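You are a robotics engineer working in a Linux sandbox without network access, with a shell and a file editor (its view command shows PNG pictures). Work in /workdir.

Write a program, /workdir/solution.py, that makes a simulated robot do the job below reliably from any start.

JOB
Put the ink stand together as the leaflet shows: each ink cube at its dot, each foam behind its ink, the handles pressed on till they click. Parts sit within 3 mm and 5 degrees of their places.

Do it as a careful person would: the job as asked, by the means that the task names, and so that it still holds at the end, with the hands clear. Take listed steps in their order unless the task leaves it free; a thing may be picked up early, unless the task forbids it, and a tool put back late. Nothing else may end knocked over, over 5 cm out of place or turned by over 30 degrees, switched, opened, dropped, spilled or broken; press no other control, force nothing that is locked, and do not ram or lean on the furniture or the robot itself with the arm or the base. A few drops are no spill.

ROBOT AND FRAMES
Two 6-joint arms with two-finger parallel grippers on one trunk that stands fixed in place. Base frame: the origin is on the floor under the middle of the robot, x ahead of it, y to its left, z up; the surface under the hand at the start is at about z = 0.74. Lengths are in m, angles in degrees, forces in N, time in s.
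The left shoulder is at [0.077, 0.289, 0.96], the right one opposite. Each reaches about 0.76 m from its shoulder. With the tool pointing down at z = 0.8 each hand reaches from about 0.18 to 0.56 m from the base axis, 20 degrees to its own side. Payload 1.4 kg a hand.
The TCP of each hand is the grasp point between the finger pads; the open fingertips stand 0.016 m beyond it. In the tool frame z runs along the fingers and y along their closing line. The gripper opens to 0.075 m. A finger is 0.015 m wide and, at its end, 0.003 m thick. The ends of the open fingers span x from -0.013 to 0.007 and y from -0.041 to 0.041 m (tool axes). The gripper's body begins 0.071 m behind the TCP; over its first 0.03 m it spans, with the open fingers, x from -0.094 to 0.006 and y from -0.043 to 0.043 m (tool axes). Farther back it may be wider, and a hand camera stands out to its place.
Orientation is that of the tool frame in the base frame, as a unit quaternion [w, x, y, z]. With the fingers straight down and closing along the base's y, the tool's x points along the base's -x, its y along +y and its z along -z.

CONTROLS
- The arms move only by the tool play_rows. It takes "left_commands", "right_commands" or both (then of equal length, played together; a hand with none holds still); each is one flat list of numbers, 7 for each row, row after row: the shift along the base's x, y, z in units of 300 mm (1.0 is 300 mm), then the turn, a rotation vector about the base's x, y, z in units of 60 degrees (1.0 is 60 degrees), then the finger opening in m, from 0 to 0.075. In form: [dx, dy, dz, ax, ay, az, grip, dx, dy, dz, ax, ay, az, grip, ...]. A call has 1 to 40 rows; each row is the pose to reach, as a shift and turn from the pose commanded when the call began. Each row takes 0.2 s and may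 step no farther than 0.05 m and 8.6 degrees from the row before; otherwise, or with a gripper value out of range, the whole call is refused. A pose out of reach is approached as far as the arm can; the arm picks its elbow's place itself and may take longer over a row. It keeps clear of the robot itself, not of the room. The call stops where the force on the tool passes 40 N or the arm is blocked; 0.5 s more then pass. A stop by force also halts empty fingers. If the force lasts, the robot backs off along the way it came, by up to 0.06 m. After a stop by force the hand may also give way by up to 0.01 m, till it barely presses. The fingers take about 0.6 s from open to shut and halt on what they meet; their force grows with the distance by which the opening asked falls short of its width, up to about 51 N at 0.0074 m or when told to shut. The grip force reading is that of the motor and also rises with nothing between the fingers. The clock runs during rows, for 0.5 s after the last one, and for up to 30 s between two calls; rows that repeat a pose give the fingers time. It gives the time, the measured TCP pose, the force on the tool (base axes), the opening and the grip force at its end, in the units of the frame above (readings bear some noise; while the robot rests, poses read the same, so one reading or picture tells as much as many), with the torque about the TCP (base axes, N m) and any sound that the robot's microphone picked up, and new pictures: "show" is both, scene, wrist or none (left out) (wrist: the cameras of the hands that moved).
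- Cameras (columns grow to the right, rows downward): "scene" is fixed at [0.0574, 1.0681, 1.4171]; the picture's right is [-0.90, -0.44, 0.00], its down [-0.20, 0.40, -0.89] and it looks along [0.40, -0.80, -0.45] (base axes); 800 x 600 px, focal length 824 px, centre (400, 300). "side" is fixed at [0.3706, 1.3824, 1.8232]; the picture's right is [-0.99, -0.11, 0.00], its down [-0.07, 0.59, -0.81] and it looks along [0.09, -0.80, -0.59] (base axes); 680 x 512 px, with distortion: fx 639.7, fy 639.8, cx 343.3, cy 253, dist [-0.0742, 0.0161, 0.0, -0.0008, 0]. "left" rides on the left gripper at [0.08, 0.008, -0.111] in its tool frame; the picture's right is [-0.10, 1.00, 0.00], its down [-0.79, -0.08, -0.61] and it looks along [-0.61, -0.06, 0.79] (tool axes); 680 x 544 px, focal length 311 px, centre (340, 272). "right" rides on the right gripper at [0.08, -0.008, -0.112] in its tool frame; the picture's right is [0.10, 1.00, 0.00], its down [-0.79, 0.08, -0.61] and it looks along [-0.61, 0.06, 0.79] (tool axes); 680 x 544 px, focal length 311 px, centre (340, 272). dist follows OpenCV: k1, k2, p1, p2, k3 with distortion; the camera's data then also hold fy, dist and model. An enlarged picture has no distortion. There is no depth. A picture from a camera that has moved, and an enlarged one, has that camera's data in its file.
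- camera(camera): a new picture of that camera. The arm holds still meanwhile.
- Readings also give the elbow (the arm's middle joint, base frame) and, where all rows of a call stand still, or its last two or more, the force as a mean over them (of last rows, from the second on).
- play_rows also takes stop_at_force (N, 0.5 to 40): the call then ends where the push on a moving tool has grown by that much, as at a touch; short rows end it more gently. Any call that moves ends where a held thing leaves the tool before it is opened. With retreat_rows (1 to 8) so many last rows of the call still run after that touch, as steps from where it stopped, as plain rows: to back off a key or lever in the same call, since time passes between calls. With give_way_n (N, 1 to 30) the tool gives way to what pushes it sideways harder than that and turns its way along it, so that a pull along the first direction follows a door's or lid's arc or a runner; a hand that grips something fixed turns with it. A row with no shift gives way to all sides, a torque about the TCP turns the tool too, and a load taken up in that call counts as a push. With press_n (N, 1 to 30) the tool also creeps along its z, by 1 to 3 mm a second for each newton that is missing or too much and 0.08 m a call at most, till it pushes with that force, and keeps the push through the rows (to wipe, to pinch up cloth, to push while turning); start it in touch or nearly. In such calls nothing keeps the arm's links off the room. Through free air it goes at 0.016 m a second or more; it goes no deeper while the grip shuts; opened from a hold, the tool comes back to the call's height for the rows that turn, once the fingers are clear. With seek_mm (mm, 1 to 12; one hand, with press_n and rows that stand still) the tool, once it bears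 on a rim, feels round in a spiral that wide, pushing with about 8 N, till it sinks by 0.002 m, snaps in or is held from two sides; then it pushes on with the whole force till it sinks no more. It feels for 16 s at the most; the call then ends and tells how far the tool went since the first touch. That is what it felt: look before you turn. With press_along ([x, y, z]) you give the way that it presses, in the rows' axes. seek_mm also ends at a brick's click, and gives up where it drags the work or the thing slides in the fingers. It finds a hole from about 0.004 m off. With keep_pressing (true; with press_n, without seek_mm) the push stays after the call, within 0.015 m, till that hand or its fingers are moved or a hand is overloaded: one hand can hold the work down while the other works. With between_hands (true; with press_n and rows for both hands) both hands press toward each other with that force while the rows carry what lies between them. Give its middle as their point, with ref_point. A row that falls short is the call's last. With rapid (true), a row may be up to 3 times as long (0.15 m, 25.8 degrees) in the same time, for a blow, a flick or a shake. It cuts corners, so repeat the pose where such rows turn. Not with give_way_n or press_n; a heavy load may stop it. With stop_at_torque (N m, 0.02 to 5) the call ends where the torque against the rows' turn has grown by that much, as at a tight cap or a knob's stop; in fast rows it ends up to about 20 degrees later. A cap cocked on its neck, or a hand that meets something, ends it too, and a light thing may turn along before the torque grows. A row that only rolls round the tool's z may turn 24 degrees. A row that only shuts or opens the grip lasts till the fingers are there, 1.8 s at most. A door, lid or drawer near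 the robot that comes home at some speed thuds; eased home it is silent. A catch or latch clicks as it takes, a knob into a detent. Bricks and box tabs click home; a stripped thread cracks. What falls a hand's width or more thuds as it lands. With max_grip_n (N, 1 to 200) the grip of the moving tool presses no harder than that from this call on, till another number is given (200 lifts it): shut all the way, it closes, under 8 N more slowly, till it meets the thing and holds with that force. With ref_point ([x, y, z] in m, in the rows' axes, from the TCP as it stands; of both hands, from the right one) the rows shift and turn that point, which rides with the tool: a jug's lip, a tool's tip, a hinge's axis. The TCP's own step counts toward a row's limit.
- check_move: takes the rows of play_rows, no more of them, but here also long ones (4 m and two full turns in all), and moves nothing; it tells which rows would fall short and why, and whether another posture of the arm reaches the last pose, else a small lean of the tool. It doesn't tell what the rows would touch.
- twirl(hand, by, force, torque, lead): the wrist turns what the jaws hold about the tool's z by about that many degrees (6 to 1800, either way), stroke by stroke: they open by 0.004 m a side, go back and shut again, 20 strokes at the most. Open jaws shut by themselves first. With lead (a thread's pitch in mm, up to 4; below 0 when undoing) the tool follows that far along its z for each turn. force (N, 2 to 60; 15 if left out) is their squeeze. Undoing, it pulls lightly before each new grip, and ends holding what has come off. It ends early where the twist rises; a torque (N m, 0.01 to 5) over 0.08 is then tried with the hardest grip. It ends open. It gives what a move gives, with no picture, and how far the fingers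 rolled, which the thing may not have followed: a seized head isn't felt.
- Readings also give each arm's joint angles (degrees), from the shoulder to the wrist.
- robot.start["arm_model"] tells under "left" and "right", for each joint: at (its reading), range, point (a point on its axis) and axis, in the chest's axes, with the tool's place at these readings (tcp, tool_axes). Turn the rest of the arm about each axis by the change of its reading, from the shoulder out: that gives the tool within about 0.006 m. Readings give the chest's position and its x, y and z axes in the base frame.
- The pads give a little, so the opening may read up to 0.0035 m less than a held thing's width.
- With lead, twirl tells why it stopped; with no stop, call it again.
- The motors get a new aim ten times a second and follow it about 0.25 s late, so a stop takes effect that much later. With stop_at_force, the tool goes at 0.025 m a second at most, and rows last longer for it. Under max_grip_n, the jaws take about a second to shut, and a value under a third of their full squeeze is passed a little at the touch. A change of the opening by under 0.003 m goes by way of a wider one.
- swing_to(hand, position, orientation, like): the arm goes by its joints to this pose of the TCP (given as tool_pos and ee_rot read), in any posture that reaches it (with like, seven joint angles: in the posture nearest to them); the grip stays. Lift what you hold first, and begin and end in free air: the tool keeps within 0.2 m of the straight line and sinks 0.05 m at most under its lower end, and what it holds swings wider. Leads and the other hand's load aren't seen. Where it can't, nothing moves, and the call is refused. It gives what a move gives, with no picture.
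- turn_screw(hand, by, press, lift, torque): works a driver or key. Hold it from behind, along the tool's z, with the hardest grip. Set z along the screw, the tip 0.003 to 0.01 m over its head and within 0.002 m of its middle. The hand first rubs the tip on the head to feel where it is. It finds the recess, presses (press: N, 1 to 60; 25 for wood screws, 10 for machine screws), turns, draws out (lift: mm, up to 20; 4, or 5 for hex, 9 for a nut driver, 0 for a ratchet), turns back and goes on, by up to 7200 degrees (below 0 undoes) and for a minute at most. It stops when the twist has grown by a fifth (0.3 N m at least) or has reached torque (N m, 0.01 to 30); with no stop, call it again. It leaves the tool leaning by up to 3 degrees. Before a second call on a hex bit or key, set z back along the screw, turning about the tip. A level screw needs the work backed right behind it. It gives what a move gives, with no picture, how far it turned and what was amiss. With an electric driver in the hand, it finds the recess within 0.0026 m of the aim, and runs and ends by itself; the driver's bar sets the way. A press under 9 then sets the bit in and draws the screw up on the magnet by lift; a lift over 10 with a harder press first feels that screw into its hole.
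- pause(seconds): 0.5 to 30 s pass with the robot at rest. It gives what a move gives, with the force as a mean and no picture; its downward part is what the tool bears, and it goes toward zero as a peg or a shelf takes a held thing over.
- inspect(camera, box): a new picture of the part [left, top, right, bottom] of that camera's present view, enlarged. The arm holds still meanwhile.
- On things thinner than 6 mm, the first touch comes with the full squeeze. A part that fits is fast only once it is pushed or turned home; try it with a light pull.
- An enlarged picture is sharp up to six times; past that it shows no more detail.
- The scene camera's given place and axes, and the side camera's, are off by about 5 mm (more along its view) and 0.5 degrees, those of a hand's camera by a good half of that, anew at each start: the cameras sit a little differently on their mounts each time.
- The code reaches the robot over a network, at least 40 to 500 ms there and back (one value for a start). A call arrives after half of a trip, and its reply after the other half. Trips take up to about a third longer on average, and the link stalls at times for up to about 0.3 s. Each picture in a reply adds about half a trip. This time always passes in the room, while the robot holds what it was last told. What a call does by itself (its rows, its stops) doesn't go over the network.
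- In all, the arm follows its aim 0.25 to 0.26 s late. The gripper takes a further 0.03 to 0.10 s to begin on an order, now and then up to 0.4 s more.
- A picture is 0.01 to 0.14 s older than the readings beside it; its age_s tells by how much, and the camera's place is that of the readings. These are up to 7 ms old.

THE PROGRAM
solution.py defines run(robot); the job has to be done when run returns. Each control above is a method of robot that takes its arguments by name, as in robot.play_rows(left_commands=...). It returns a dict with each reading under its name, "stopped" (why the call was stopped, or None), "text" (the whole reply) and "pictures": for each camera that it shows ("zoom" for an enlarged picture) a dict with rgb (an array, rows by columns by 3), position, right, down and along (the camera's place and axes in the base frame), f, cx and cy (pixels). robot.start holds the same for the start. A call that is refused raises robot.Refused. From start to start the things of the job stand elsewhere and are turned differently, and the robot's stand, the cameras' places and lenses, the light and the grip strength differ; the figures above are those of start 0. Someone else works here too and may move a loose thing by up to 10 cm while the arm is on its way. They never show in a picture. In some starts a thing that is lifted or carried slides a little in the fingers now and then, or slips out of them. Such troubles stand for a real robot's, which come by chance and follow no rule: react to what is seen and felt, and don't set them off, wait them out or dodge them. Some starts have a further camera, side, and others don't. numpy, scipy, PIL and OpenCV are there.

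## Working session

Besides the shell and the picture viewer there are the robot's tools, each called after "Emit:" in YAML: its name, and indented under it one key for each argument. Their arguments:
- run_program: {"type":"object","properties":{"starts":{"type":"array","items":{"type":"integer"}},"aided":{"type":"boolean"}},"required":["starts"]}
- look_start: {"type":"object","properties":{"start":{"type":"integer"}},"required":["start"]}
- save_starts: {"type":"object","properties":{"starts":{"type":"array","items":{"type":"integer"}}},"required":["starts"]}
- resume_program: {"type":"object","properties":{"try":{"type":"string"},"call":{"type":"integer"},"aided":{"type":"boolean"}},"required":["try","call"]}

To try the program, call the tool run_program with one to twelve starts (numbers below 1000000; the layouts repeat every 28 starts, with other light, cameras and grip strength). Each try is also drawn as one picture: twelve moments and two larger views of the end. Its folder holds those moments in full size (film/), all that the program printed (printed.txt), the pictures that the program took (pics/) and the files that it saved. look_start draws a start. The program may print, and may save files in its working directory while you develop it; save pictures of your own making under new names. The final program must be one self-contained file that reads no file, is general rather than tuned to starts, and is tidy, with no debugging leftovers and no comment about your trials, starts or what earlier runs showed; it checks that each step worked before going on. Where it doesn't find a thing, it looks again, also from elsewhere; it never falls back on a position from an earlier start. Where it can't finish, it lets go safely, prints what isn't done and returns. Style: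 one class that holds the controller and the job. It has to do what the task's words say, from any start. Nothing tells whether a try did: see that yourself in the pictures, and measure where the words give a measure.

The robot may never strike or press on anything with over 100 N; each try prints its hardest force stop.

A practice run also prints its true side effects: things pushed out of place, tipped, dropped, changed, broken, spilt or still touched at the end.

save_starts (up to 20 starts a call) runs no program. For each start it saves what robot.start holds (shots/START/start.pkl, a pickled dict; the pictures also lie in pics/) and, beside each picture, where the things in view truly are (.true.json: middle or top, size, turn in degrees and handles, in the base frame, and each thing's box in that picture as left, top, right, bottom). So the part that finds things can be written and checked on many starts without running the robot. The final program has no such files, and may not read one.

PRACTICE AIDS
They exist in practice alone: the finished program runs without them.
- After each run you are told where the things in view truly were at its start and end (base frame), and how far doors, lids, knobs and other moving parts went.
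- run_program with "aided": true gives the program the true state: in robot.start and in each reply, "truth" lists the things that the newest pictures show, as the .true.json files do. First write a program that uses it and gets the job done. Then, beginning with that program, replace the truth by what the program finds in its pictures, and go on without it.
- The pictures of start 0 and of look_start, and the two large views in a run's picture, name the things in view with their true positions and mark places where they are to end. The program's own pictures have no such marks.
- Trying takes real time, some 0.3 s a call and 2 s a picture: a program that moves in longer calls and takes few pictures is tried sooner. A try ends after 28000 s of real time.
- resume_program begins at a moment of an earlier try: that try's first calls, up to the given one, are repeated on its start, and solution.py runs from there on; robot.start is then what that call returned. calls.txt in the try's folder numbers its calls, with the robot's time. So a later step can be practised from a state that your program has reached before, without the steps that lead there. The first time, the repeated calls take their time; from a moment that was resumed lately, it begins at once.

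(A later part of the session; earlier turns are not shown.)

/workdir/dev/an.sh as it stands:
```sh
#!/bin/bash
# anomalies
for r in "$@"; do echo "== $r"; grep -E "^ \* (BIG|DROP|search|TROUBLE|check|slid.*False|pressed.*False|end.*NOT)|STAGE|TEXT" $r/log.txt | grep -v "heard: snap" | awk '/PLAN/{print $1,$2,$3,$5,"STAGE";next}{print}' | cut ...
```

Emit:
run_program:
  starts: [27,38,39,40,41,42,43,44,45,46,47,48]
  aided: true

```text
start 27: the program ran to its end; ended at 543 s after 430 calls; force stops 0; side effects: none; picture: runs/025_start27/film.png
truly, at the start (base frame, m): beech upright middle [0.49, 0.195, 0.785], turned -90.0 degrees; beech upright middle [0.49, 0.275, 0.785], turned -90.0 degrees; well bar middle [0.605, 0.227, 0.765], turned -90.0 degrees; mint green ink cube middle [0.47, -0.248, 0.76], turned -90.0 degrees; mint green blending foam middle [0.535, -0.316, 0.756], turned -90.0 degrees; teal ink cube middle [0.47, -0.316, 0.76], turned -90.0 degrees; teal blending foam middle [0.526, -0.198, 0.756], turned -28.0 degrees; blue ink cube middle [0.47, -0.18, 0.76], turned -90.0 degrees; blue blending foam middle [0.535, -0.248, 0.756], turned -90.0 degrees; beech handle middle [0.6, -0.18, 0.78], turned -90.0 degrees; beech handle middle [0.6, -0.248, 0.78], turned -90.0 degrees; beech handle middle [0.6, -0.316, 0.78], turned -90.0 degrees; ink stand base middle [0.492, -0.005, 0.76], turned -90.0 degrees; ink project board middle [0.565, -0.005, 0.751], turned -90.0 degrees
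truly, at the end (base frame, m): beech upright middle [0.527, -0.107, 0.793], turned -90.0 degrees; beech upright middle [0.527, 0.097, 0.793], turned -90.0 degrees; well bar middle [0.527, -0.004, 0.822], turned -90.0 degrees; mint green ink cube middle [0.459, 0.054, 0.772], turned -90.0 degrees; mint green blending foam middle [0.526, 0.057, 0.83], turned -77.0 degrees; teal ink cube middle [0.46, -0.004, 0.772], turned -90.0 degrees; teal blending foam middle [0.526, -0.003, 0.83], turned -29.0 degrees; blue ink cube middle [0.46, -0.064, 0.772], turned -90.0 degrees; blue blending foam middle [0.527, -0.064, 0.83], turned -75.0 degrees; beech handle middle [0.526, 0.057, 0.87], turned -75.0 degrees; beech handle middle [0.526, -0.003, 0.87], turned -60.0 degrees; beech handle middle [0.527, -0.064, 0.87], turned -75.0 degrees; teal tea towel middle [0.507, 0.507, 0.749], its own corners [[0.405, 0.629, 0.741], [0.416, 0.385, 0.741], [0.596, 0.382, 0.742], [0.607, 0.627, 0.741]], 53% lying open; ink stand base middle [0.492, -0.005, 0.76], turned -90.0 degrees
Trying again: the foam isn't where it was.
The ink stand is together.

start 38: the program ran to its end; ended at 688 s after 472 calls; force stops 0; side effects: none; picture: runs/025_start38/film.png
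truly, at the start (base frame, m): beech upright middle [0.49, 0.295, 0.785], turned -90.0 degrees; beech upright middle [0.49, 0.375, 0.785], turned -90.0 degrees; well bar middle [0.605, 0.327, 0.765], turned -90.0 degrees; mint green ink cube middle [0.47, -0.148, 0.76], turned -90.0 degrees; mint green blending foam middle [0.523, -0.231, 0.756], turned -47.0 degrees; teal ink cube middle [0.47, -0.216, 0.76], turned -90.0 degrees; teal blending foam middle [0.535, -0.08, 0.756], turned -90.0 degrees; blue ink cube middle [0.47, -0.08, 0.76], turned -90.0 degrees; blue blending foam middle [0.537, -0.13, 0.756], turned -173.0 degrees; beech handle middle [0.6, -0.08, 0.78], turned -90.0 degrees; beech handle middle [0.6, -0.148, 0.78], turned -90.0 degrees; beech handle middle [0.6, -0.216, 0.78], turned -90.0 degrees; ink stand base middle [0.492, 0.095, 0.76], turned -90.0 degrees; ink project board middle [0.565, 0.095, 0.751], turned -90.0 degrees
truly, at the end (base frame, m): beech upright middle [0.526, -0.007, 0.793], turned -90.0 degrees; beech upright middle [0.527, 0.197, 0.793], turned -90.0 degrees; well bar middle [0.526, 0.095, 0.822], turned -90.0 degrees; mint green ink cube middle [0.46, 0.156, 0.772], turned -90.0 degrees; mint green blending foam middle [0.527, 0.156, 0.83], turned 44.0 degrees; teal ink cube middle [0.459, 0.096, 0.772], turned -90.0 degrees; teal blending foam middle [0.526, 0.095, 0.83], turned -105.0 degrees; blue ink cube middle [0.46, 0.036, 0.772], turned -90.0 degrees; blue blending foam middle [0.526, 0.037, 0.83], turned -169.0 degrees; beech handle middle [0.527, 0.156, 0.87], turned -120.0 degrees; beech handle middle [0.526, 0.095, 0.87], turned -60.0 degrees; beech handle middle [0.526, 0.037, 0.87], turned -60.0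 degrees; ink stand base middle [0.492, 0.095, 0.76], turned -90.0 degrees; teal tea towel middle [0.507, 0.607, 0.749], its own corners [[0.405, 0.729, 0.741], [0.416, 0.485, 0.741], [0.596, 0.482, 0.742], [0.607, 0.727, 0.741]], 53% lying open; ink project board middle [0.565, 0.095, 0.751], turned -90.0 degrees
The ink stand is together.

start 39: the program ran to its end; ended at 664 s after 470 calls; force stops 0; side effects: none; picture: runs/025_start39/film.png
truly, at the start (base frame, m): beech upright middle [0.49, 0.295, 0.785], turned -90.0 degrees; beech upright middle [0.49, 0.375, 0.785], turned -90.0 degrees; well bar middle [0.605, 0.327, 0.765], turned -90.0 degrees; mint green ink cube middle [0.47, -0.148, 0.76], turned -90.0 degrees; mint green blending foam middle [0.541, -0.205, 0.756], turned -67.0 degrees; teal ink cube middle [0.47, -0.216, 0.76], turned -90.0 degrees; teal blending foam middle [0.535, -0.08, 0.756], turned -90.0 degrees; blue ink cube middle [0.47, -0.08, 0.76], turned -90.0 degrees; blue blending foam middle [0.535, -0.148, 0.756], turned -90.0 degrees; beech handle middle [0.6, -0.08, 0.78], turned -90.0 degrees; beech handle middle [0.6, -0.148, 0.78], turned -90.0 degrees; beech handle middle [0.6, -0.216, 0.78], turned -90.0 degrees; ink stand base middle [0.492, 0.095, 0.76], turned -90.0 degrees; ink project board middle [0.565, 0.095, 0.751], turned -90.0 degrees
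truly, at the end (base frame, m): beech upright middle [0.527, -0.007, 0.793], turned -90.0 degrees; beech upright middle [0.527, 0.197, 0.793], turned -90.0 degrees; well bar middle [0.527, 0.095, 0.822], turned -90.0 degrees; mint green ink cube middle [0.461, 0.156, 0.772], turned -90.0 degrees; mint green blending foam middle [0.527, 0.156, 0.83], turned -66.0 degrees; teal ink cube middle [0.459, 0.096, 0.772], turned -90.0 degrees; teal blending foam middle [0.528, 0.096, 0.83], turned -104.0 degrees; blue ink cube middle [0.461, 0.035, 0.772], turned -90.0 degrees; blue blending foam middle [0.528, 0.036, 0.83], turned -55.0 degrees; beech handle middle [0.527, 0.156, 0.87], turned -105.0 degrees; beech handle middle [0.528, 0.096, 0.87], turned -45.0 degrees; beech handle middle [0.528, 0.036, 0.87], turned -60.0 degrees; ink stand base middle [0.492, 0.095, 0.76], turned -90.0 degrees; teal tea towel middle [0.507, 0.607, 0.749], its own corners [[0.405, 0.729, 0.741], [0.416, 0.485, 0.741], [0.596, 0.482, 0.742], [0.607, 0.727, 0.741]], 53% lying open; ink project board middle [0.565, 0.095, 0.751], turned -90.0 degrees
The ink stand is together.

start 40: the program ran to its end; ended at 468 s after 386 calls; force stops 0; side effects: none; picture: runs/025_start40/film.png
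truly, at the start (base frame, m): beech upright middle [0.49, 0.245, 0.785], turned -90.0 degrees; beech upright middle [0.49, 0.325, 0.785], turned -90.0 degrees; well bar middle [0.605, 0.277, 0.765], turned -90.0 degrees; mint green ink cube middle [0.47, -0.198, 0.76], turned -90.0 degrees; mint green blending foam middle [0.535, -0.266, 0.756], turned -90.0 degrees; teal ink cube middle [0.47, -0.266, 0.76], turned -90.0 degrees; teal blending foam middle [0.535, -0.13, 0.756], turned -90.0 degrees; blue ink cube middle [0.461, -0.12, 0.76], turned 75.0 degrees; blue blending foam middle [0.535, -0.198, 0.756], turned -90.0 degrees; beech handle middle [0.611, -0.139, 0.78], turned -39.0 degrees; beech handle middle [0.6, -0.198, 0.78], turned -90.0 degrees; beech handle middle [0.6, -0.266, 0.78], turned -90.0 degrees; ink stand base middle [0.492, 0.045, 0.76], turned -90.0 degrees; ink project board middle [0.565, 0.045, 0.751], turned -90.0 degrees
truly, at the end (base frame, m): beech upright middle [0.527, -0.057, 0.793], turned -90.0 degrees; beech upright middle [0.527, 0.147, 0.793], turned -90.0 degrees; well bar middle [0.527, 0.045, 0.822], turned -90.0 degrees; mint green ink cube middle [0.46, 0.105, 0.772], turned 0.0 degrees; mint green blending foam middle [0.528, 0.107, 0.83], turned -55.0 degrees; teal ink cube middle [0.459, 0.044, 0.772], turned -90.0 degrees; teal blending foam middle [0.527, 0.046, 0.83], turned -105.0 degrees; blue ink cube middle [0.459, -0.015, 0.772], turned 0.0 degrees; blue blending foam middle [0.526, -0.014, 0.83], turned -90.0 degrees; beech handle middle [0.528, 0.107, 0.87], turned 6.0 degrees; beech handle middle [0.527, 0.046, 0.87], turned -60.0 degrees; beech handle middle [0.526, -0.014, 0.87], turned -91.0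 degrees; teal tea towel middle [0.507, 0.557, 0.749], its own corners [[0.405, 0.679, 0.741], [0.416, 0.435, 0.741], [0.596, 0.432, 0.742], [0.607, 0.677, 0.741]], 53% lying open; ink stand base middle [0.492, 0.045, 0.76], turned -90.0 degrees
The ink stand is together.

start 41: the program ran to its end; ended at 509 s after 412 calls; force stops 0; side effects: none; picture: runs/025_start41/film.png
truly, at the start (base frame, m): beech upright middle [0.49, 0.145, 0.785], turned -90.0 degrees; beech upright middle [0.49, 0.225, 0.785], turned -90.0 degrees; well bar middle [0.605, 0.177, 0.765], turned -90.0 degrees; mint green ink cube middle [0.475, -0.311, 0.76], turned 89.0 degrees; mint green blending foam middle [0.535, -0.366, 0.756], turned -90.0 degrees; teal ink cube middle [0.47, -0.366, 0.76], turned -90.0 degrees; teal blending foam middle [0.546, -0.211, 0.756], turned -116.0 degrees; blue ink cube middle [0.47, -0.23, 0.76], turned -90.0 degrees; blue blending foam middle [0.535, -0.298, 0.756], turned -90.0 degrees; beech handle middle [0.6, -0.23, 0.78], turned -90.0 degrees; beech handle middle [0.6, -0.298, 0.78], turned -90.0 degrees; beech handle middle [0.6, -0.366, 0.78], turned -90.0 degrees; ink stand base middle [0.492, -0.055, 0.76], turned -90.0 degrees; ink project board middle [0.565, -0.055, 0.751], turned -90.0 degrees
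truly, at the end (base frame, m): beech upright middle [0.527, -0.157, 0.793], turned -90.0 degrees; beech upright middle [0.527, 0.047, 0.793], turned -90.0 degrees; well bar middle [0.527, -0.055, 0.822], turned -90.0 degrees; mint green ink cube middle [0.46, 0.004, 0.772], turned 90.0 degrees; mint green blending foam middle [0.528, 0.006, 0.83], turned -76.0 degrees; teal ink cube middle [0.459, -0.055, 0.772], turned -90.0 degrees; teal blending foam middle [0.528, -0.054, 0.83], turned 169.0 degrees; blue ink cube middle [0.459, -0.115, 0.772], turned -90.0 degrees; blue blending foam middle [0.528, -0.114, 0.83], turned -90.0 degrees; beech handle middle [0.528, 0.006, 0.87], turned -75.0 degrees; beech handle middle [0.528, -0.054, 0.87], turned -60.0 degrees; beech handle middle [0.528, -0.114, 0.87], turned -90.0 degrees; teal tea towel middle [0.507, 0.457, 0.749], its own corners [[0.405, 0.579, 0.741], [0.416, 0.335, 0.741], [0.596, 0.332, 0.742], [0.607, 0.577, 0.741]], 53% lying open; ink stand base middle [0.492, -0.055, 0.76], turned -90.0 degrees
The ink stand is together.

start 42: the program ran to its end; ended at 601 s after 451 calls; force stops 0; side effects: none; picture: runs/025_start42/film.png
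truly, at the start (base frame, m): beech upright middle [0.49, 0.195, 0.785], turned -90.0 degrees; beech upright middle [0.49, 0.275, 0.785], turned -90.0 degrees; well bar middle [0.605, 0.227, 0.765], turned -90.0 degrees; mint green ink cube middle [0.47, -0.248, 0.76], turned -90.0 degrees; mint green blending foam middle [0.535, -0.316, 0.756], turned -90.0 degrees; teal ink cube middle [0.47, -0.316, 0.76], turned -90.0 degrees; teal blending foam middle [0.519, -0.176, 0.756], turned 86.0 degrees; blue ink cube middle [0.47, -0.18, 0.76], turned -90.0 degrees; blue blending foam middle [0.535, -0.248, 0.756], turned -90.0 degrees; beech handle middle [0.603, -0.164, 0.78], turned 127.0 degrees; beech handle middle [0.6, -0.248, 0.78], turned -90.0 degrees; beech handle middle [0.589, -0.304, 0.78], turned -104.0 degrees; ink stand base middle [0.492, -0.005, 0.76], turned -90.0 degrees; ink project board middle [0.565, -0.005, 0.751], turned -90.0 degrees
truly, at the end (base frame, m): beech upright middle [0.526, -0.107, 0.793], turned -90.0 degrees; beech upright middle [0.527, 0.097, 0.793], turned -90.0 degrees; well bar middle [0.526, -0.005, 0.822], turned -90.0 degrees; mint green ink cube middle [0.46, 0.055, 0.772], turned -90.0 degrees; mint green blending foam middle [0.526, 0.055, 0.83], turned -79.0 degrees; teal ink cube middle [0.46, -0.005, 0.772], turned -90.0 degrees; teal blending foam middle [0.527, -0.004, 0.83], turned 10.0 degrees; blue ink cube middle [0.46, -0.065, 0.772], turned -90.0 degrees; blue blending foam middle [0.526, -0.065, 0.83], turned -91.0 degrees; beech handle middle [0.526, 0.055, 0.87], turned 143.0 degrees; beech handle middle [0.527, -0.004, 0.87], turned -60.0 degrees; beech handle middle [0.526, -0.065, 0.87],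 turned -104.0 degrees; teal tea towel middle [0.507, 0.507, 0.749], its own corners [[0.405, 0.629, 0.741], [0.416, 0.385, 0.741], [0.596, 0.382, 0.742], [0.607, 0.627, 0.741]], 53% lying open; ink stand base middle [0.492, -0.005, 0.76], turned -90.0 degrees
The ink stand is together.

start 43: the program ran to its end; ended at 622 s after 434 calls; force stops 0; side effects: none; picture: runs/025_start43/film.png
truly, at the start (base frame, m): beech upright middle [0.49, 0.245, 0.785], turned -90.0 degrees; beech upright middle [0.49, 0.325, 0.785], turned -90.0 degrees; well bar middle [0.605, 0.277, 0.765], turned -90.0 degrees; mint green ink cube middle [0.47, -0.198, 0.76], turned -90.0 degrees; mint green blending foam middle [0.533, -0.252, 0.756], turned 13.0 degrees; teal ink cube middle [0.47, -0.266, 0.76], turned -90.0 degrees; teal blending foam middle [0.535, -0.13, 0.756], turned -90.0 degrees; blue ink cube middle [0.47, -0.13, 0.76], turned -90.0 degrees; blue blending foam middle [0.535, -0.198, 0.756], turned -90.0 degrees; beech handle middle [0.6, -0.13, 0.78], turned -90.0 degrees; beech handle middle [0.6, -0.198, 0.78], turned -90.0 degrees; beech handle middle [0.6, -0.266, 0.78], turned -90.0 degrees; ink stand base middle [0.492, 0.045, 0.76], turned -90.0 degrees; ink project board middle [0.565, 0.045, 0.751], turned -90.0 degrees
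truly, at the end (base frame, m): beech upright middle [0.527, -0.057, 0.793], turned -89.0 degrees; beech upright middle [0.527, 0.147, 0.793], turned -90.0 degrees; well bar middle [0.527, 0.046, 0.822], turned -90.0 degrees; mint green ink cube middle [0.459, 0.105, 0.772], turned -90.0 degrees; mint green blending foam middle [0.527, 0.107, 0.83], turned 57.0 degrees; teal ink cube middle [0.46, 0.046, 0.772], turned -90.0 degrees; teal blending foam middle [0.528, 0.047, 0.83], turned -77.0 degrees; blue ink cube middle [0.461, -0.014, 0.772], turned -90.0 degrees; blue blending foam middle [0.528, -0.013, 0.83], turned -43.0 degrees; beech handle middle [0.527, 0.107, 0.87], turned -104.0 degrees; beech handle middle [0.528, 0.047, 0.87], turned -60.0 degrees; beech handle middle [0.528, -0.013, 0.87], turned -75.0 degrees; teal tea towel middle [0.507, 0.557, 0.749], its own corners [[0.405, 0.679, 0.741], [0.416, 0.435, 0.741], [0.596, 0.432, 0.742], [0.607, 0.677, 0.741]], 53% lying open; ink stand base middle [0.492, 0.045, 0.76], turned -90.0 degrees
The ink stand is together.

start 44: the program ran to its end; ended at 528 s after 399 calls; force stops 0; side effects: none; picture: runs/025_start44/film.png
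truly, at the start (base frame, m): beech upright middle [0.49, 0.195, 0.785], turned -90.0 degrees; beech upright middle [0.49, 0.275, 0.785], turned -90.0 degrees; well bar middle [0.605, 0.227, 0.765], turned -90.0 degrees; mint green ink cube middle [0.47, -0.248, 0.76], turned -90.0 degrees; mint green blending foam middle [0.535, -0.316, 0.756], turned -90.0 degrees; teal ink cube middle [0.484, -0.302, 0.76], turned 75.0 degrees; teal blending foam middle [0.535, -0.18, 0.756], turned -90.0 degrees; blue ink cube middle [0.47, -0.18, 0.76], turned -90.0 degrees; blue blending foam middle [0.535, -0.248, 0.756], turned -90.0 degrees; beech handle middle [0.6, -0.18, 0.78], turned -90.0 degrees; beech handle middle [0.6, -0.248, 0.78], turned -90.0 degrees; beech handle middle [0.6, -0.316, 0.78], turned -90.0 degrees; ink stand base middle [0.492, -0.005, 0.76], turned -90.0 degrees; ink project board middle [0.565, -0.005, 0.751], turned -90.0 degrees
truly, at the end (base frame, m): beech upright middle [0.528, -0.106, 0.793], turned -90.0 degrees; beech upright middle [0.527, 0.097, 0.793], turned -90.0 degrees; well bar middle [0.526, -0.005, 0.822], turned -90.0 degrees; mint green ink cube middle [0.461, 0.055, 0.772], turned -90.0 degrees; mint green blending foam middle [0.527, 0.056, 0.83], turned -75.0 degrees; teal ink cube middle [0.459, -0.005, 0.772], turned -180.0 degrees; teal blending foam middle [0.527, -0.004, 0.83], turned -135.0 degrees; blue ink cube middle [0.46, -0.065, 0.772], turned -90.0 degrees; blue blending foam middle [0.527, -0.064, 0.83], turned -89.0 degrees; beech handle middle [0.527, 0.056, 0.87], turned -75.0 degrees; beech handle middle [0.527, -0.004, 0.87], turned -60.0 degrees; beech handle middle [0.527, -0.064, 0.87],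 turned -90.0 degrees; teal tea towel middle [0.506, 0.507, 0.749], its own corners [[0.404, 0.629, 0.741], [0.416, 0.385, 0.741], [0.596, 0.383, 0.742], [0.606, 0.628, 0.741]], 53% lying open; ink stand base middle [0.492, -0.005, 0.76], turned -90.0 degrees
The ink stand is together.

start 45: the program ran to its end; ended at 517 s after 424 calls; force stops 0; side effects: none; picture: runs/025_start45/film.png
truly, at the start (base frame, m): beech upright middle [0.49, 0.245, 0.785], turned -90.0 degrees; beech upright middle [0.49, 0.325, 0.785], turned -90.0 degrees; well bar middle [0.605, 0.277, 0.765], turned -90.0 degrees; mint green ink cube middle [0.47, -0.198, 0.76], turned -90.0 degrees; mint green blending foam middle [0.534, -0.249, 0.756], turned -86.0 degrees; teal ink cube middle [0.47, -0.266, 0.76], turned -90.0 degrees; teal blending foam middle [0.523, -0.12, 0.756], turned -138.0 degrees; blue ink cube middle [0.47, -0.13, 0.76], turned -90.0 degrees; blue blending foam middle [0.535, -0.198, 0.756], turned -90.0 degrees; beech handle middle [0.59, -0.13, 0.78], turned -59.0 degrees; beech handle middle [0.6, -0.198, 0.78], turned -90.0 degrees; beech handle middle [0.6, -0.266, 0.78], turned -90.0 degrees; ink stand base middle [0.492, 0.045, 0.76], turned -90.0 degrees; ink project board middle [0.565, 0.045, 0.751], turned -90.0 degrees
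truly, at the end (base frame, m): beech upright middle [0.528, -0.057, 0.793], turned -90.0 degrees; beech upright middle [0.527, 0.147, 0.793], turned -90.0 degrees; well bar middle [0.528, 0.046, 0.822], turned -90.0 degrees; mint green ink cube middle [0.461, 0.104, 0.772], turned -90.0 degrees; mint green blending foam middle [0.528, 0.106, 0.83], turned -56.0 degrees; teal ink cube middle [0.46, 0.045, 0.772], turned -90.0 degrees; teal blending foam middle [0.529, 0.046, 0.83], turned 177.0 degrees; blue ink cube middle [0.46, -0.014, 0.772], turned -89.0 degrees; blue blending foam middle [0.528, -0.013, 0.83], turned -88.0 degrees; beech handle middle [0.528, 0.106, 0.87], turned -14.0 degrees; beech handle middle [0.529, 0.046, 0.87], turned -74.0 degrees; beech handle middle [0.528, -0.013, 0.87], turned -89.0 degrees; teal tea towel middle [0.506, 0.557, 0.749], its own corners [[0.404, 0.679, 0.741], [0.416, 0.435, 0.741], [0.596, 0.433, 0.742], [0.606, 0.678, 0.741]], 53% lying open; ink stand base middle [0.492, 0.045, 0.76], turned -90.0 degrees
The ink stand is together.

start 46: the program ran to its end; ended at 518 s after 412 calls; force stops 0; side effects: none; picture: runs/025_start46/film.png
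truly, at the start (base frame, m): beech upright middle [0.49, 0.195, 0.785], turned -90.0 degrees; beech upright middle [0.49, 0.275, 0.785], turned -90.0 degrees; well bar middle [0.605, 0.227, 0.765], turned -90.0 degrees; mint green ink cube middle [0.47, -0.248, 0.76], turned -90.0 degrees; mint green blending foam middle [0.535, -0.316, 0.756], turned -90.0 degrees; teal ink cube middle [0.47, -0.316, 0.76], turned -90.0 degrees; teal blending foam middle [0.535, -0.18, 0.756], turned -90.0 degrees; blue ink cube middle [0.47, -0.18, 0.76], turned -90.0 degrees; blue blending foam middle [0.535, -0.248, 0.756], turned -90.0 degrees; beech handle middle [0.595, -0.163, 0.78], turned -62.0 degrees; beech handle middle [0.586, -0.258, 0.78], turned -141.0 degrees; beech handle middle [0.6, -0.316, 0.78], turned -90.0 degrees; ink stand base middle [0.492, -0.005, 0.76], turned -90.0 degrees; ink project board middle [0.565, -0.005, 0.751], turned -90.0 degrees
truly, at the end (base frame, m): beech upright middle [0.527, -0.107, 0.793], turned -90.0 degrees; beech upright middle [0.527, 0.097, 0.793], turned -90.0 degrees; well bar middle [0.526, -0.005, 0.822], turned -90.0 degrees; mint green ink cube middle [0.459, 0.055, 0.772], turned -90.0 degrees; mint green blending foam middle [0.527, 0.056, 0.83], turned -75.0 degrees; teal ink cube middle [0.459, -0.004, 0.772], turned -90.0 degrees; teal blending foam middle [0.527, -0.005, 0.83], turned -135.0 degrees; blue ink cube middle [0.46, -0.065, 0.772], turned -89.0 degrees; blue blending foam middle [0.525, -0.064, 0.83], turned -90.0 degrees; beech handle middle [0.527, 0.056, 0.87], turned -32.0 degrees; beech handle middle [0.527, -0.005, 0.87], turned -125.0 degrees; beech handle middle [0.525, -0.064, 0.87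], turned -90.0 degrees; teal tea towel middle [0.507, 0.507, 0.749], its own corners [[0.405, 0.629, 0.741], [0.416, 0.385, 0.741], [0.596, 0.382, 0.742], [0.607, 0.627, 0.741]], 53% lying open; ink stand base middle [0.492, -0.005, 0.76], turned -90.0 degrees
The ink stand is together.

start 47: the program ran to its end; ended at 615 s after 457 calls; force stops 0; side effects: none; picture: runs/025_start47/film.png
truly, at the start (base frame, m): beech upright middle [0.49, 0.195, 0.785], turned -90.0 degrees; beech upright middle [0.49, 0.275, 0.785], turned -90.0 degrees; well bar middle [0.605, 0.227, 0.765], turned -90.0 degrees; mint green ink cube middle [0.47, -0.248, 0.76], turned -90.0 degrees; mint green blending foam middle [0.535, -0.316, 0.756], turned -90.0 degrees; teal ink cube middle [0.452, -0.307, 0.76], turned 158.0 degrees; teal blending foam middle [0.535, -0.18, 0.756], turned -90.0 degrees; blue ink cube middle [0.47, -0.18, 0.76], turned -90.0 degrees; blue blending foam middle [0.535, -0.248, 0.756], turned -90.0 degrees; beech handle middle [0.588, -0.192, 0.78], turned 26.0 degrees; beech handle middle [0.6, -0.248, 0.78], turned -90.0 degrees; beech handle middle [0.6, -0.316, 0.78], turned -90.0 degrees; ink stand base middle [0.492, -0.005, 0.76], turned -90.0 degrees; ink project board middle [0.565, -0.005, 0.751], turned -90.0 degrees
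truly, at the end (base frame, m): beech upright middle [0.527, -0.107, 0.793], turned -90.0 degrees; beech upright middle [0.527, 0.097, 0.793], turned -90.0 degrees; well bar middle [0.527, -0.004, 0.822], turned -90.0 degrees; mint green ink cube middle [0.46, 0.056, 0.772], turned -90.0 degrees; mint green blending foam middle [0.527, 0.055, 0.83], turned -52.0 degrees; teal ink cube middle [0.459, -0.005, 0.772], turned 180.0 degrees; teal blending foam middle [0.527, -0.004, 0.83], turned -74.0 degrees; blue ink cube middle [0.46, -0.064, 0.772], turned -90.0 degrees; blue blending foam middle [0.526, -0.064, 0.83], turned -89.0 degrees; beech handle middle [0.527, 0.055, 0.87], turned 56.0 degrees; beech handle middle [0.527, -0.004, 0.87], turned -75.0 degrees; beech handle middle [0.526, -0.064, 0.87], turned -90.0 degrees; teal tea towel middle [0.507, 0.507, 0.749], its own corners [[0.405, 0.629, 0.741], [0.416, 0.385, 0.741], [0.596, 0.382, 0.742], [0.607, 0.627, 0.741]], 53% lying open; ink stand base middle [0.492, -0.005, 0.76], turned -90.0 degrees
The ink stand is together.

start 48: the program ran to its end; ended at 625 s after 399 calls; force stops 0; side effects: none; picture: runs/025_start48/film.png
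truly, at the start (base frame, m): beech upright middle [0.49, 0.245, 0.785], turned -90.0 degrees; beech upright middle [0.49, 0.325, 0.785], turned -90.0 degrees; well bar middle [0.605, 0.277, 0.765], turned -90.0 degrees; mint green ink cube middle [0.47, -0.198, 0.76], turned -90.0 degrees; mint green blending foam middle [0.535, -0.266, 0.756], turned -90.0 degrees; teal ink cube middle [0.477, -0.284, 0.76], turned -50.0 degrees; teal blending foam middle [0.541, -0.116, 0.756], turned 36.0 degrees; blue ink cube middle [0.478, -0.13, 0.76], turned -99.0 degrees; blue blending foam middle [0.533, -0.181, 0.756], turned 95.0 degrees; beech handle middle [0.6, -0.13, 0.78], turned -90.0 degrees; beech handle middle [0.6, -0.198, 0.78], turned -90.0 degrees; beech handle middle [0.6, -0.266, 0.78], turned -90.0 degrees; ink stand base middle [0.492, 0.045, 0.76], turned -90.0 degrees; ink project board middle [0.565, 0.045, 0.751], turned -90.0 degrees
truly, at the end (base frame, m): beech upright middle [0.527, -0.057, 0.793], turned -90.0 degrees; beech upright middle [0.527, 0.147, 0.793], turned -90.0 degrees; well bar middle [0.527, 0.046, 0.822], turned -90.0 degrees; mint green ink cube middle [0.459, 0.106, 0.772], turned -90.0 degrees; mint green blending foam middle [0.528, 0.107, 0.83], turned -43.0 degrees; teal ink cube middle [0.46, 0.046, 0.772], turned -90.0 degrees; teal blending foam middle [0.526, 0.045, 0.83], turned -40.0 degrees; blue ink cube middle [0.46, -0.014, 0.772], turned -90.0 degrees; blue blending foam middle [0.526, -0.013, 0.83], turned 109.0 degrees; beech handle middle [0.528, 0.107, 0.87], turned -60.0 degrees; beech handle middle [0.526, 0.045, 0.87], turned -60.0 degrees; beech handle middle [0.526, -0.013, 0.87], turned -76.0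 degrees; teal tea towel middle [0.507, 0.557, 0.749], its own corners [[0.405, 0.679, 0.741], [0.416, 0.435, 0.741], [0.596, 0.432, 0.742], [0.607, 0.677, 0.741]], 53% lying open; ink stand base middle [0.492, 0.045, 0.76], turned -90.0 degrees
The ink stand is together.
```

```bash
cd /workdir/dev; ls; wc -l geo.py fit.py model.py job.py; cat build.sh; cd ../runs; ../dev/an.sh 025_start* 2>&1 | head -80
```

```text
an.sh
ba.pkl
ba.py
base.py
build.sh
cams15.pkl
e1.py
e2.py
e3.py
err_006_start2.pkl
err_006_start7.pkl
fit.py
fit_v2.py
geo.py
job.py
job_v1.py
job_v2.py
job_v3.py
job_v4.py
kin.py
kit.py
m1.py
model.py
model_v2.py
model_v3.py
model_v4.py
mont.py
probe.py
probe_v2.py
replay.py
sh.sh
t1.py
t10.py
t11.py
t12.py
t13.py
t14.py
t15.py
t16.py
t17.py
t18.py
t19.py
t2.py
t20.py
t21.py
t22.py
t23.py
t24.py
t25.py
t26.py
t27.py
t28.py
t29.py
t3.py
t30.py
t31.py
t32.py
t33.py
t34.py
t35.py
t36.py
t37.py
t38.py
t4.py
t5.py
t6.py
t7.py
t8.py
t9.py
x1.py
x2.py
x3.py
x4.py
x5.py
x6.py
x7.py
  297 geo.py
  223 fit.py
  340 model.py
  878 job.py
 1738 total
#!/bin/bash
cd /workdir/dev
python3 - "$@" <<'PY'
import sys,re
out=''
for f in ['geo.py','fit.py','model.py','job.py']+sys.argv[1:]:
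    s=open(f).read()
    s=re.sub(r'^from (geo|fit|model|job) import \*\n+','',s)
    out+=('\n\n' if out else '')+s
open('../solution.py','w').write(out)
PY
python3 -m py_compile ../solution.py
== 025_start27
PLAN upright left 0.00 STAGE
 * end upright NOT PLACED [-173.1 124.7 -19.0 | 0.0 -0.0 -0.1] 0.82 cpu=3
 * slid [1.6 -3.2 7.3 | -2.3 -0.4 -0.2] False 
 * BIG moved foam [-66.7 53.9 -0.0 | -0.0 0.0 15.0] (462.6 -279.0 749.0 | -0.5 0.0 -0.0) look52
 * TROUBLE the foam isn't where it was
 * end foam NOT PLACED [-62.2 -318.4 -74.0 | 0.0 0.0 0.2] 0.81 cpu=3
 * check cub0.64/42 cub0.95/53 cub0.81/39 upr0.96/17 upr0.76/15 bar0.73/190 dau0.78/36 dau0.82/48 dau0.78/31
== 025_start38
PLAN cube right 0.00 STAGE
 * end cube NOT PLACED [-114.6 -164.9 -21.0 | 0.0 -0.0 0.1] 0.84 cpu=3
PLAN foam right 0.10 STAGE
 * end foam NOT PLACED [-179.8 -164.3 -83.0 | 0.0 0.0 0.0] 0.88 cpu=8
 * slid [1.6 1.1 3.1 | -1.8 -1.8 -0.1] False 0.970
PLAN handle right 1.12 STAGE
 * end handle NOT PLACED [-181.8 -166.4 -98.0 | -0.0 -0.0 0.5] 0.88 cpu=5
 * check cub0.58/42 cub0.64/53 cub0.83/40 upr0.80/19 upr0.72/18 bar0.60/186 dau0.81/39 dau0.74/49 dau0.57/30
== 025_start39
PLAN cube right 0.00 STAGE
 * end cube NOT PLACED [-119.3 -143.4 -21.0 | 0.0 0.0 0.0] 0.89 cpu=2
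PLAN foam right 0.26 STAGE
 * BIG held foam [1.4 0.1 -4.3 | -1.0 0.4 0.2] (544.3 -216.9 752.8 | -0.7 0.5 0.9) look52
 * end foam NOT PLACED [-185.9 -141.3 -83.0 | -0.0 -0.0 0.2] 0.87 cpu=7
PLAN handle right 1.57 STAGE
 * end handle NOT PLACED [-188.0 -142.1 -98.0 | -0.0 0.0 0.2] 0.94 cpu=3
 * check cub0.92/41 cub0.93/46 cub0.93/38 upr0.74/21 upr0.58/20 bar0.84/182 dau0.83/38 dau0.81/49 dau0.78/33
== 025_start40
 * check cub0.67/42 cub0.83/54 cub0.82/40 upr0.91/18 upr0.69/17 bar0.61/187 dau0.77/40 dau0.75/48 dau0.66/33
== 025_start41
PLAN upright left 0.00 STAGE
 * end upright NOT PLACED [-180.3 179.3 -19.0 | 0.0 -0.0 -0.3] 0.81 cpu=3
 * check cub0.79/42 cub0.89/54 cub0.81/39 upr0.77/15 upr0.73/14 bar0.69/198 dau0.72/36 dau0.67/48 dau0.63/34
== 025_start42
PLAN upright left 0.00 STAGE
 * end upright NOT PLACED [-188.4 127.0 -19.0 | 0.0 0.0 -0.2] 0.90 cpu=3
 * pressed handle [1.5 1.4 5.4 | 0.3 -0.1 0.1] False
 * check cub0.71/42 cub0.93/55 cub0.81/40 upr0.89/15 upr0.90/15 bar0.77/198 dau0.76/39 dau0.79/48 dau0.73/38
== 025_start43
 * BIG moved foam [-74.8 -5.4 -0.0 | -0.0 -0.0 -0.0] (460.8 -131.1 749.0 | 0.3 0.0 -0.0) look11
 * BIG held foam [2.3 0.1 -4.6 | -1.1 0.5 0.9] (529.5 -246.7 751.0 | -44.6 1.3 0.6) look48
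 * BIG held foam [-2.7 0.1 4.2 | 0.0 -0.7 -0.0] (537.0 -246.6 769.3 | -44.6 1.1 0.5) look49
PLAN handle right 1.44 STAGE
 * end handle NOT PLACED [-176.6 -112.8 -98.0 | -0.0 0.0 0.1] 0.93 cpu=4
 * pressed handle [1.3 1.3 4.2 | 0.0 -0.1 0.2] False
 * check cub0.72/42 cub0.95/54 cub0.82/40 upr0.97/18 upr0.70/17 bar0.60/188 dau0.85/35 dau0.84/48 dau0.81/25
== 025_start44
PLAN upright left 0.00 STAGE
 * end upright NOT PLACED [-175.5 114.6 -19.0 | 0.0 -0.0 -0.1] 0.87 cpu=3
 * check cub0.64/42 cub0.89/54 cub0.81/40 upr0.65/16 upr0.73/15 bar0.63/192 dau0.75/37 dau0.84/49 dau0.78/31
== 025_start45
 * slid [1.1 4.7 10.0 | 1.1 -1.0 0.2] False 
 * slid [0.3 1.7 2.6 | 0.6 -0.4 0.2] False 0.978
 * slid [1.4 1.7 2.6 | 0.6 -0.5 0.1] False 0.979
 * slid [1.5 1.5 2.6 | 0.3 -0.1 0.3] False 0.980
 * check cub0.62/42 cub0.84/48 cub0.82/40 upr0.81/18 upr0.66/18 bar0.55/188 dau0.71/37 dau0.78/49 dau0.62/30
== 025_start46
PLAN upright left 0.00 STAGE
 * end upright NOT PLACED [-182.5 116.6 -19.0 | 0.0 -0.0 -0.3] 0.85 cpu=3
 * BIG held foam [-3.5 0.4 4.7 | 0.2 -1.7 -0.1] (542.8 -258.0 765.7 | 0.4 -0.4 -0.7) look73
 * check cub0.78/42 cub0.90/55 cub0.81/40 upr0.68/16 upr0.84/15 bar0.60/197 dau0.76/39 dau0.78/48 dau0.65/35
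== 025_start47
 * slid [0.6 4.3 10.3 | 0.5 -0.6 0.2] False 
PLAN upright left 0.00 STAGE
 * end upright NOT PLACED [-208.9 105.5 -19.0 | 0.0 -0.0 -0.1] 0.80 cpu=3
 * BIG held upright [5.5 0.3 0.2 | -0.5 6.0 0.9] (514.5 101.0 779.0 | -0.7 5.8 0.4) look48
 * slid [2.9 -0.2 10.5 | -0.3 -3.4 0.5] False 
 * pressed handle [1.6 2.4 0.1 | 0.3 -0.4 0.1] False
 * check cub0.81/42 cub0.87/54 cub0.81/39 upr0.60/15 upr0.84/14 bar0.66/194 dau0.72/36 dau0.77/48 dau0.65/32
== 025_start48
 * pressed dauber [-0.2 0.3 2.8 | -0.3 0.4 0.1] False
 * check cub0.64/42 cub0.92/54 cub0.82/40 upr0.94/17 upr0.57/17 bar0.55/191 dau0.82/35 dau0.79/49 dau0.71/31
```

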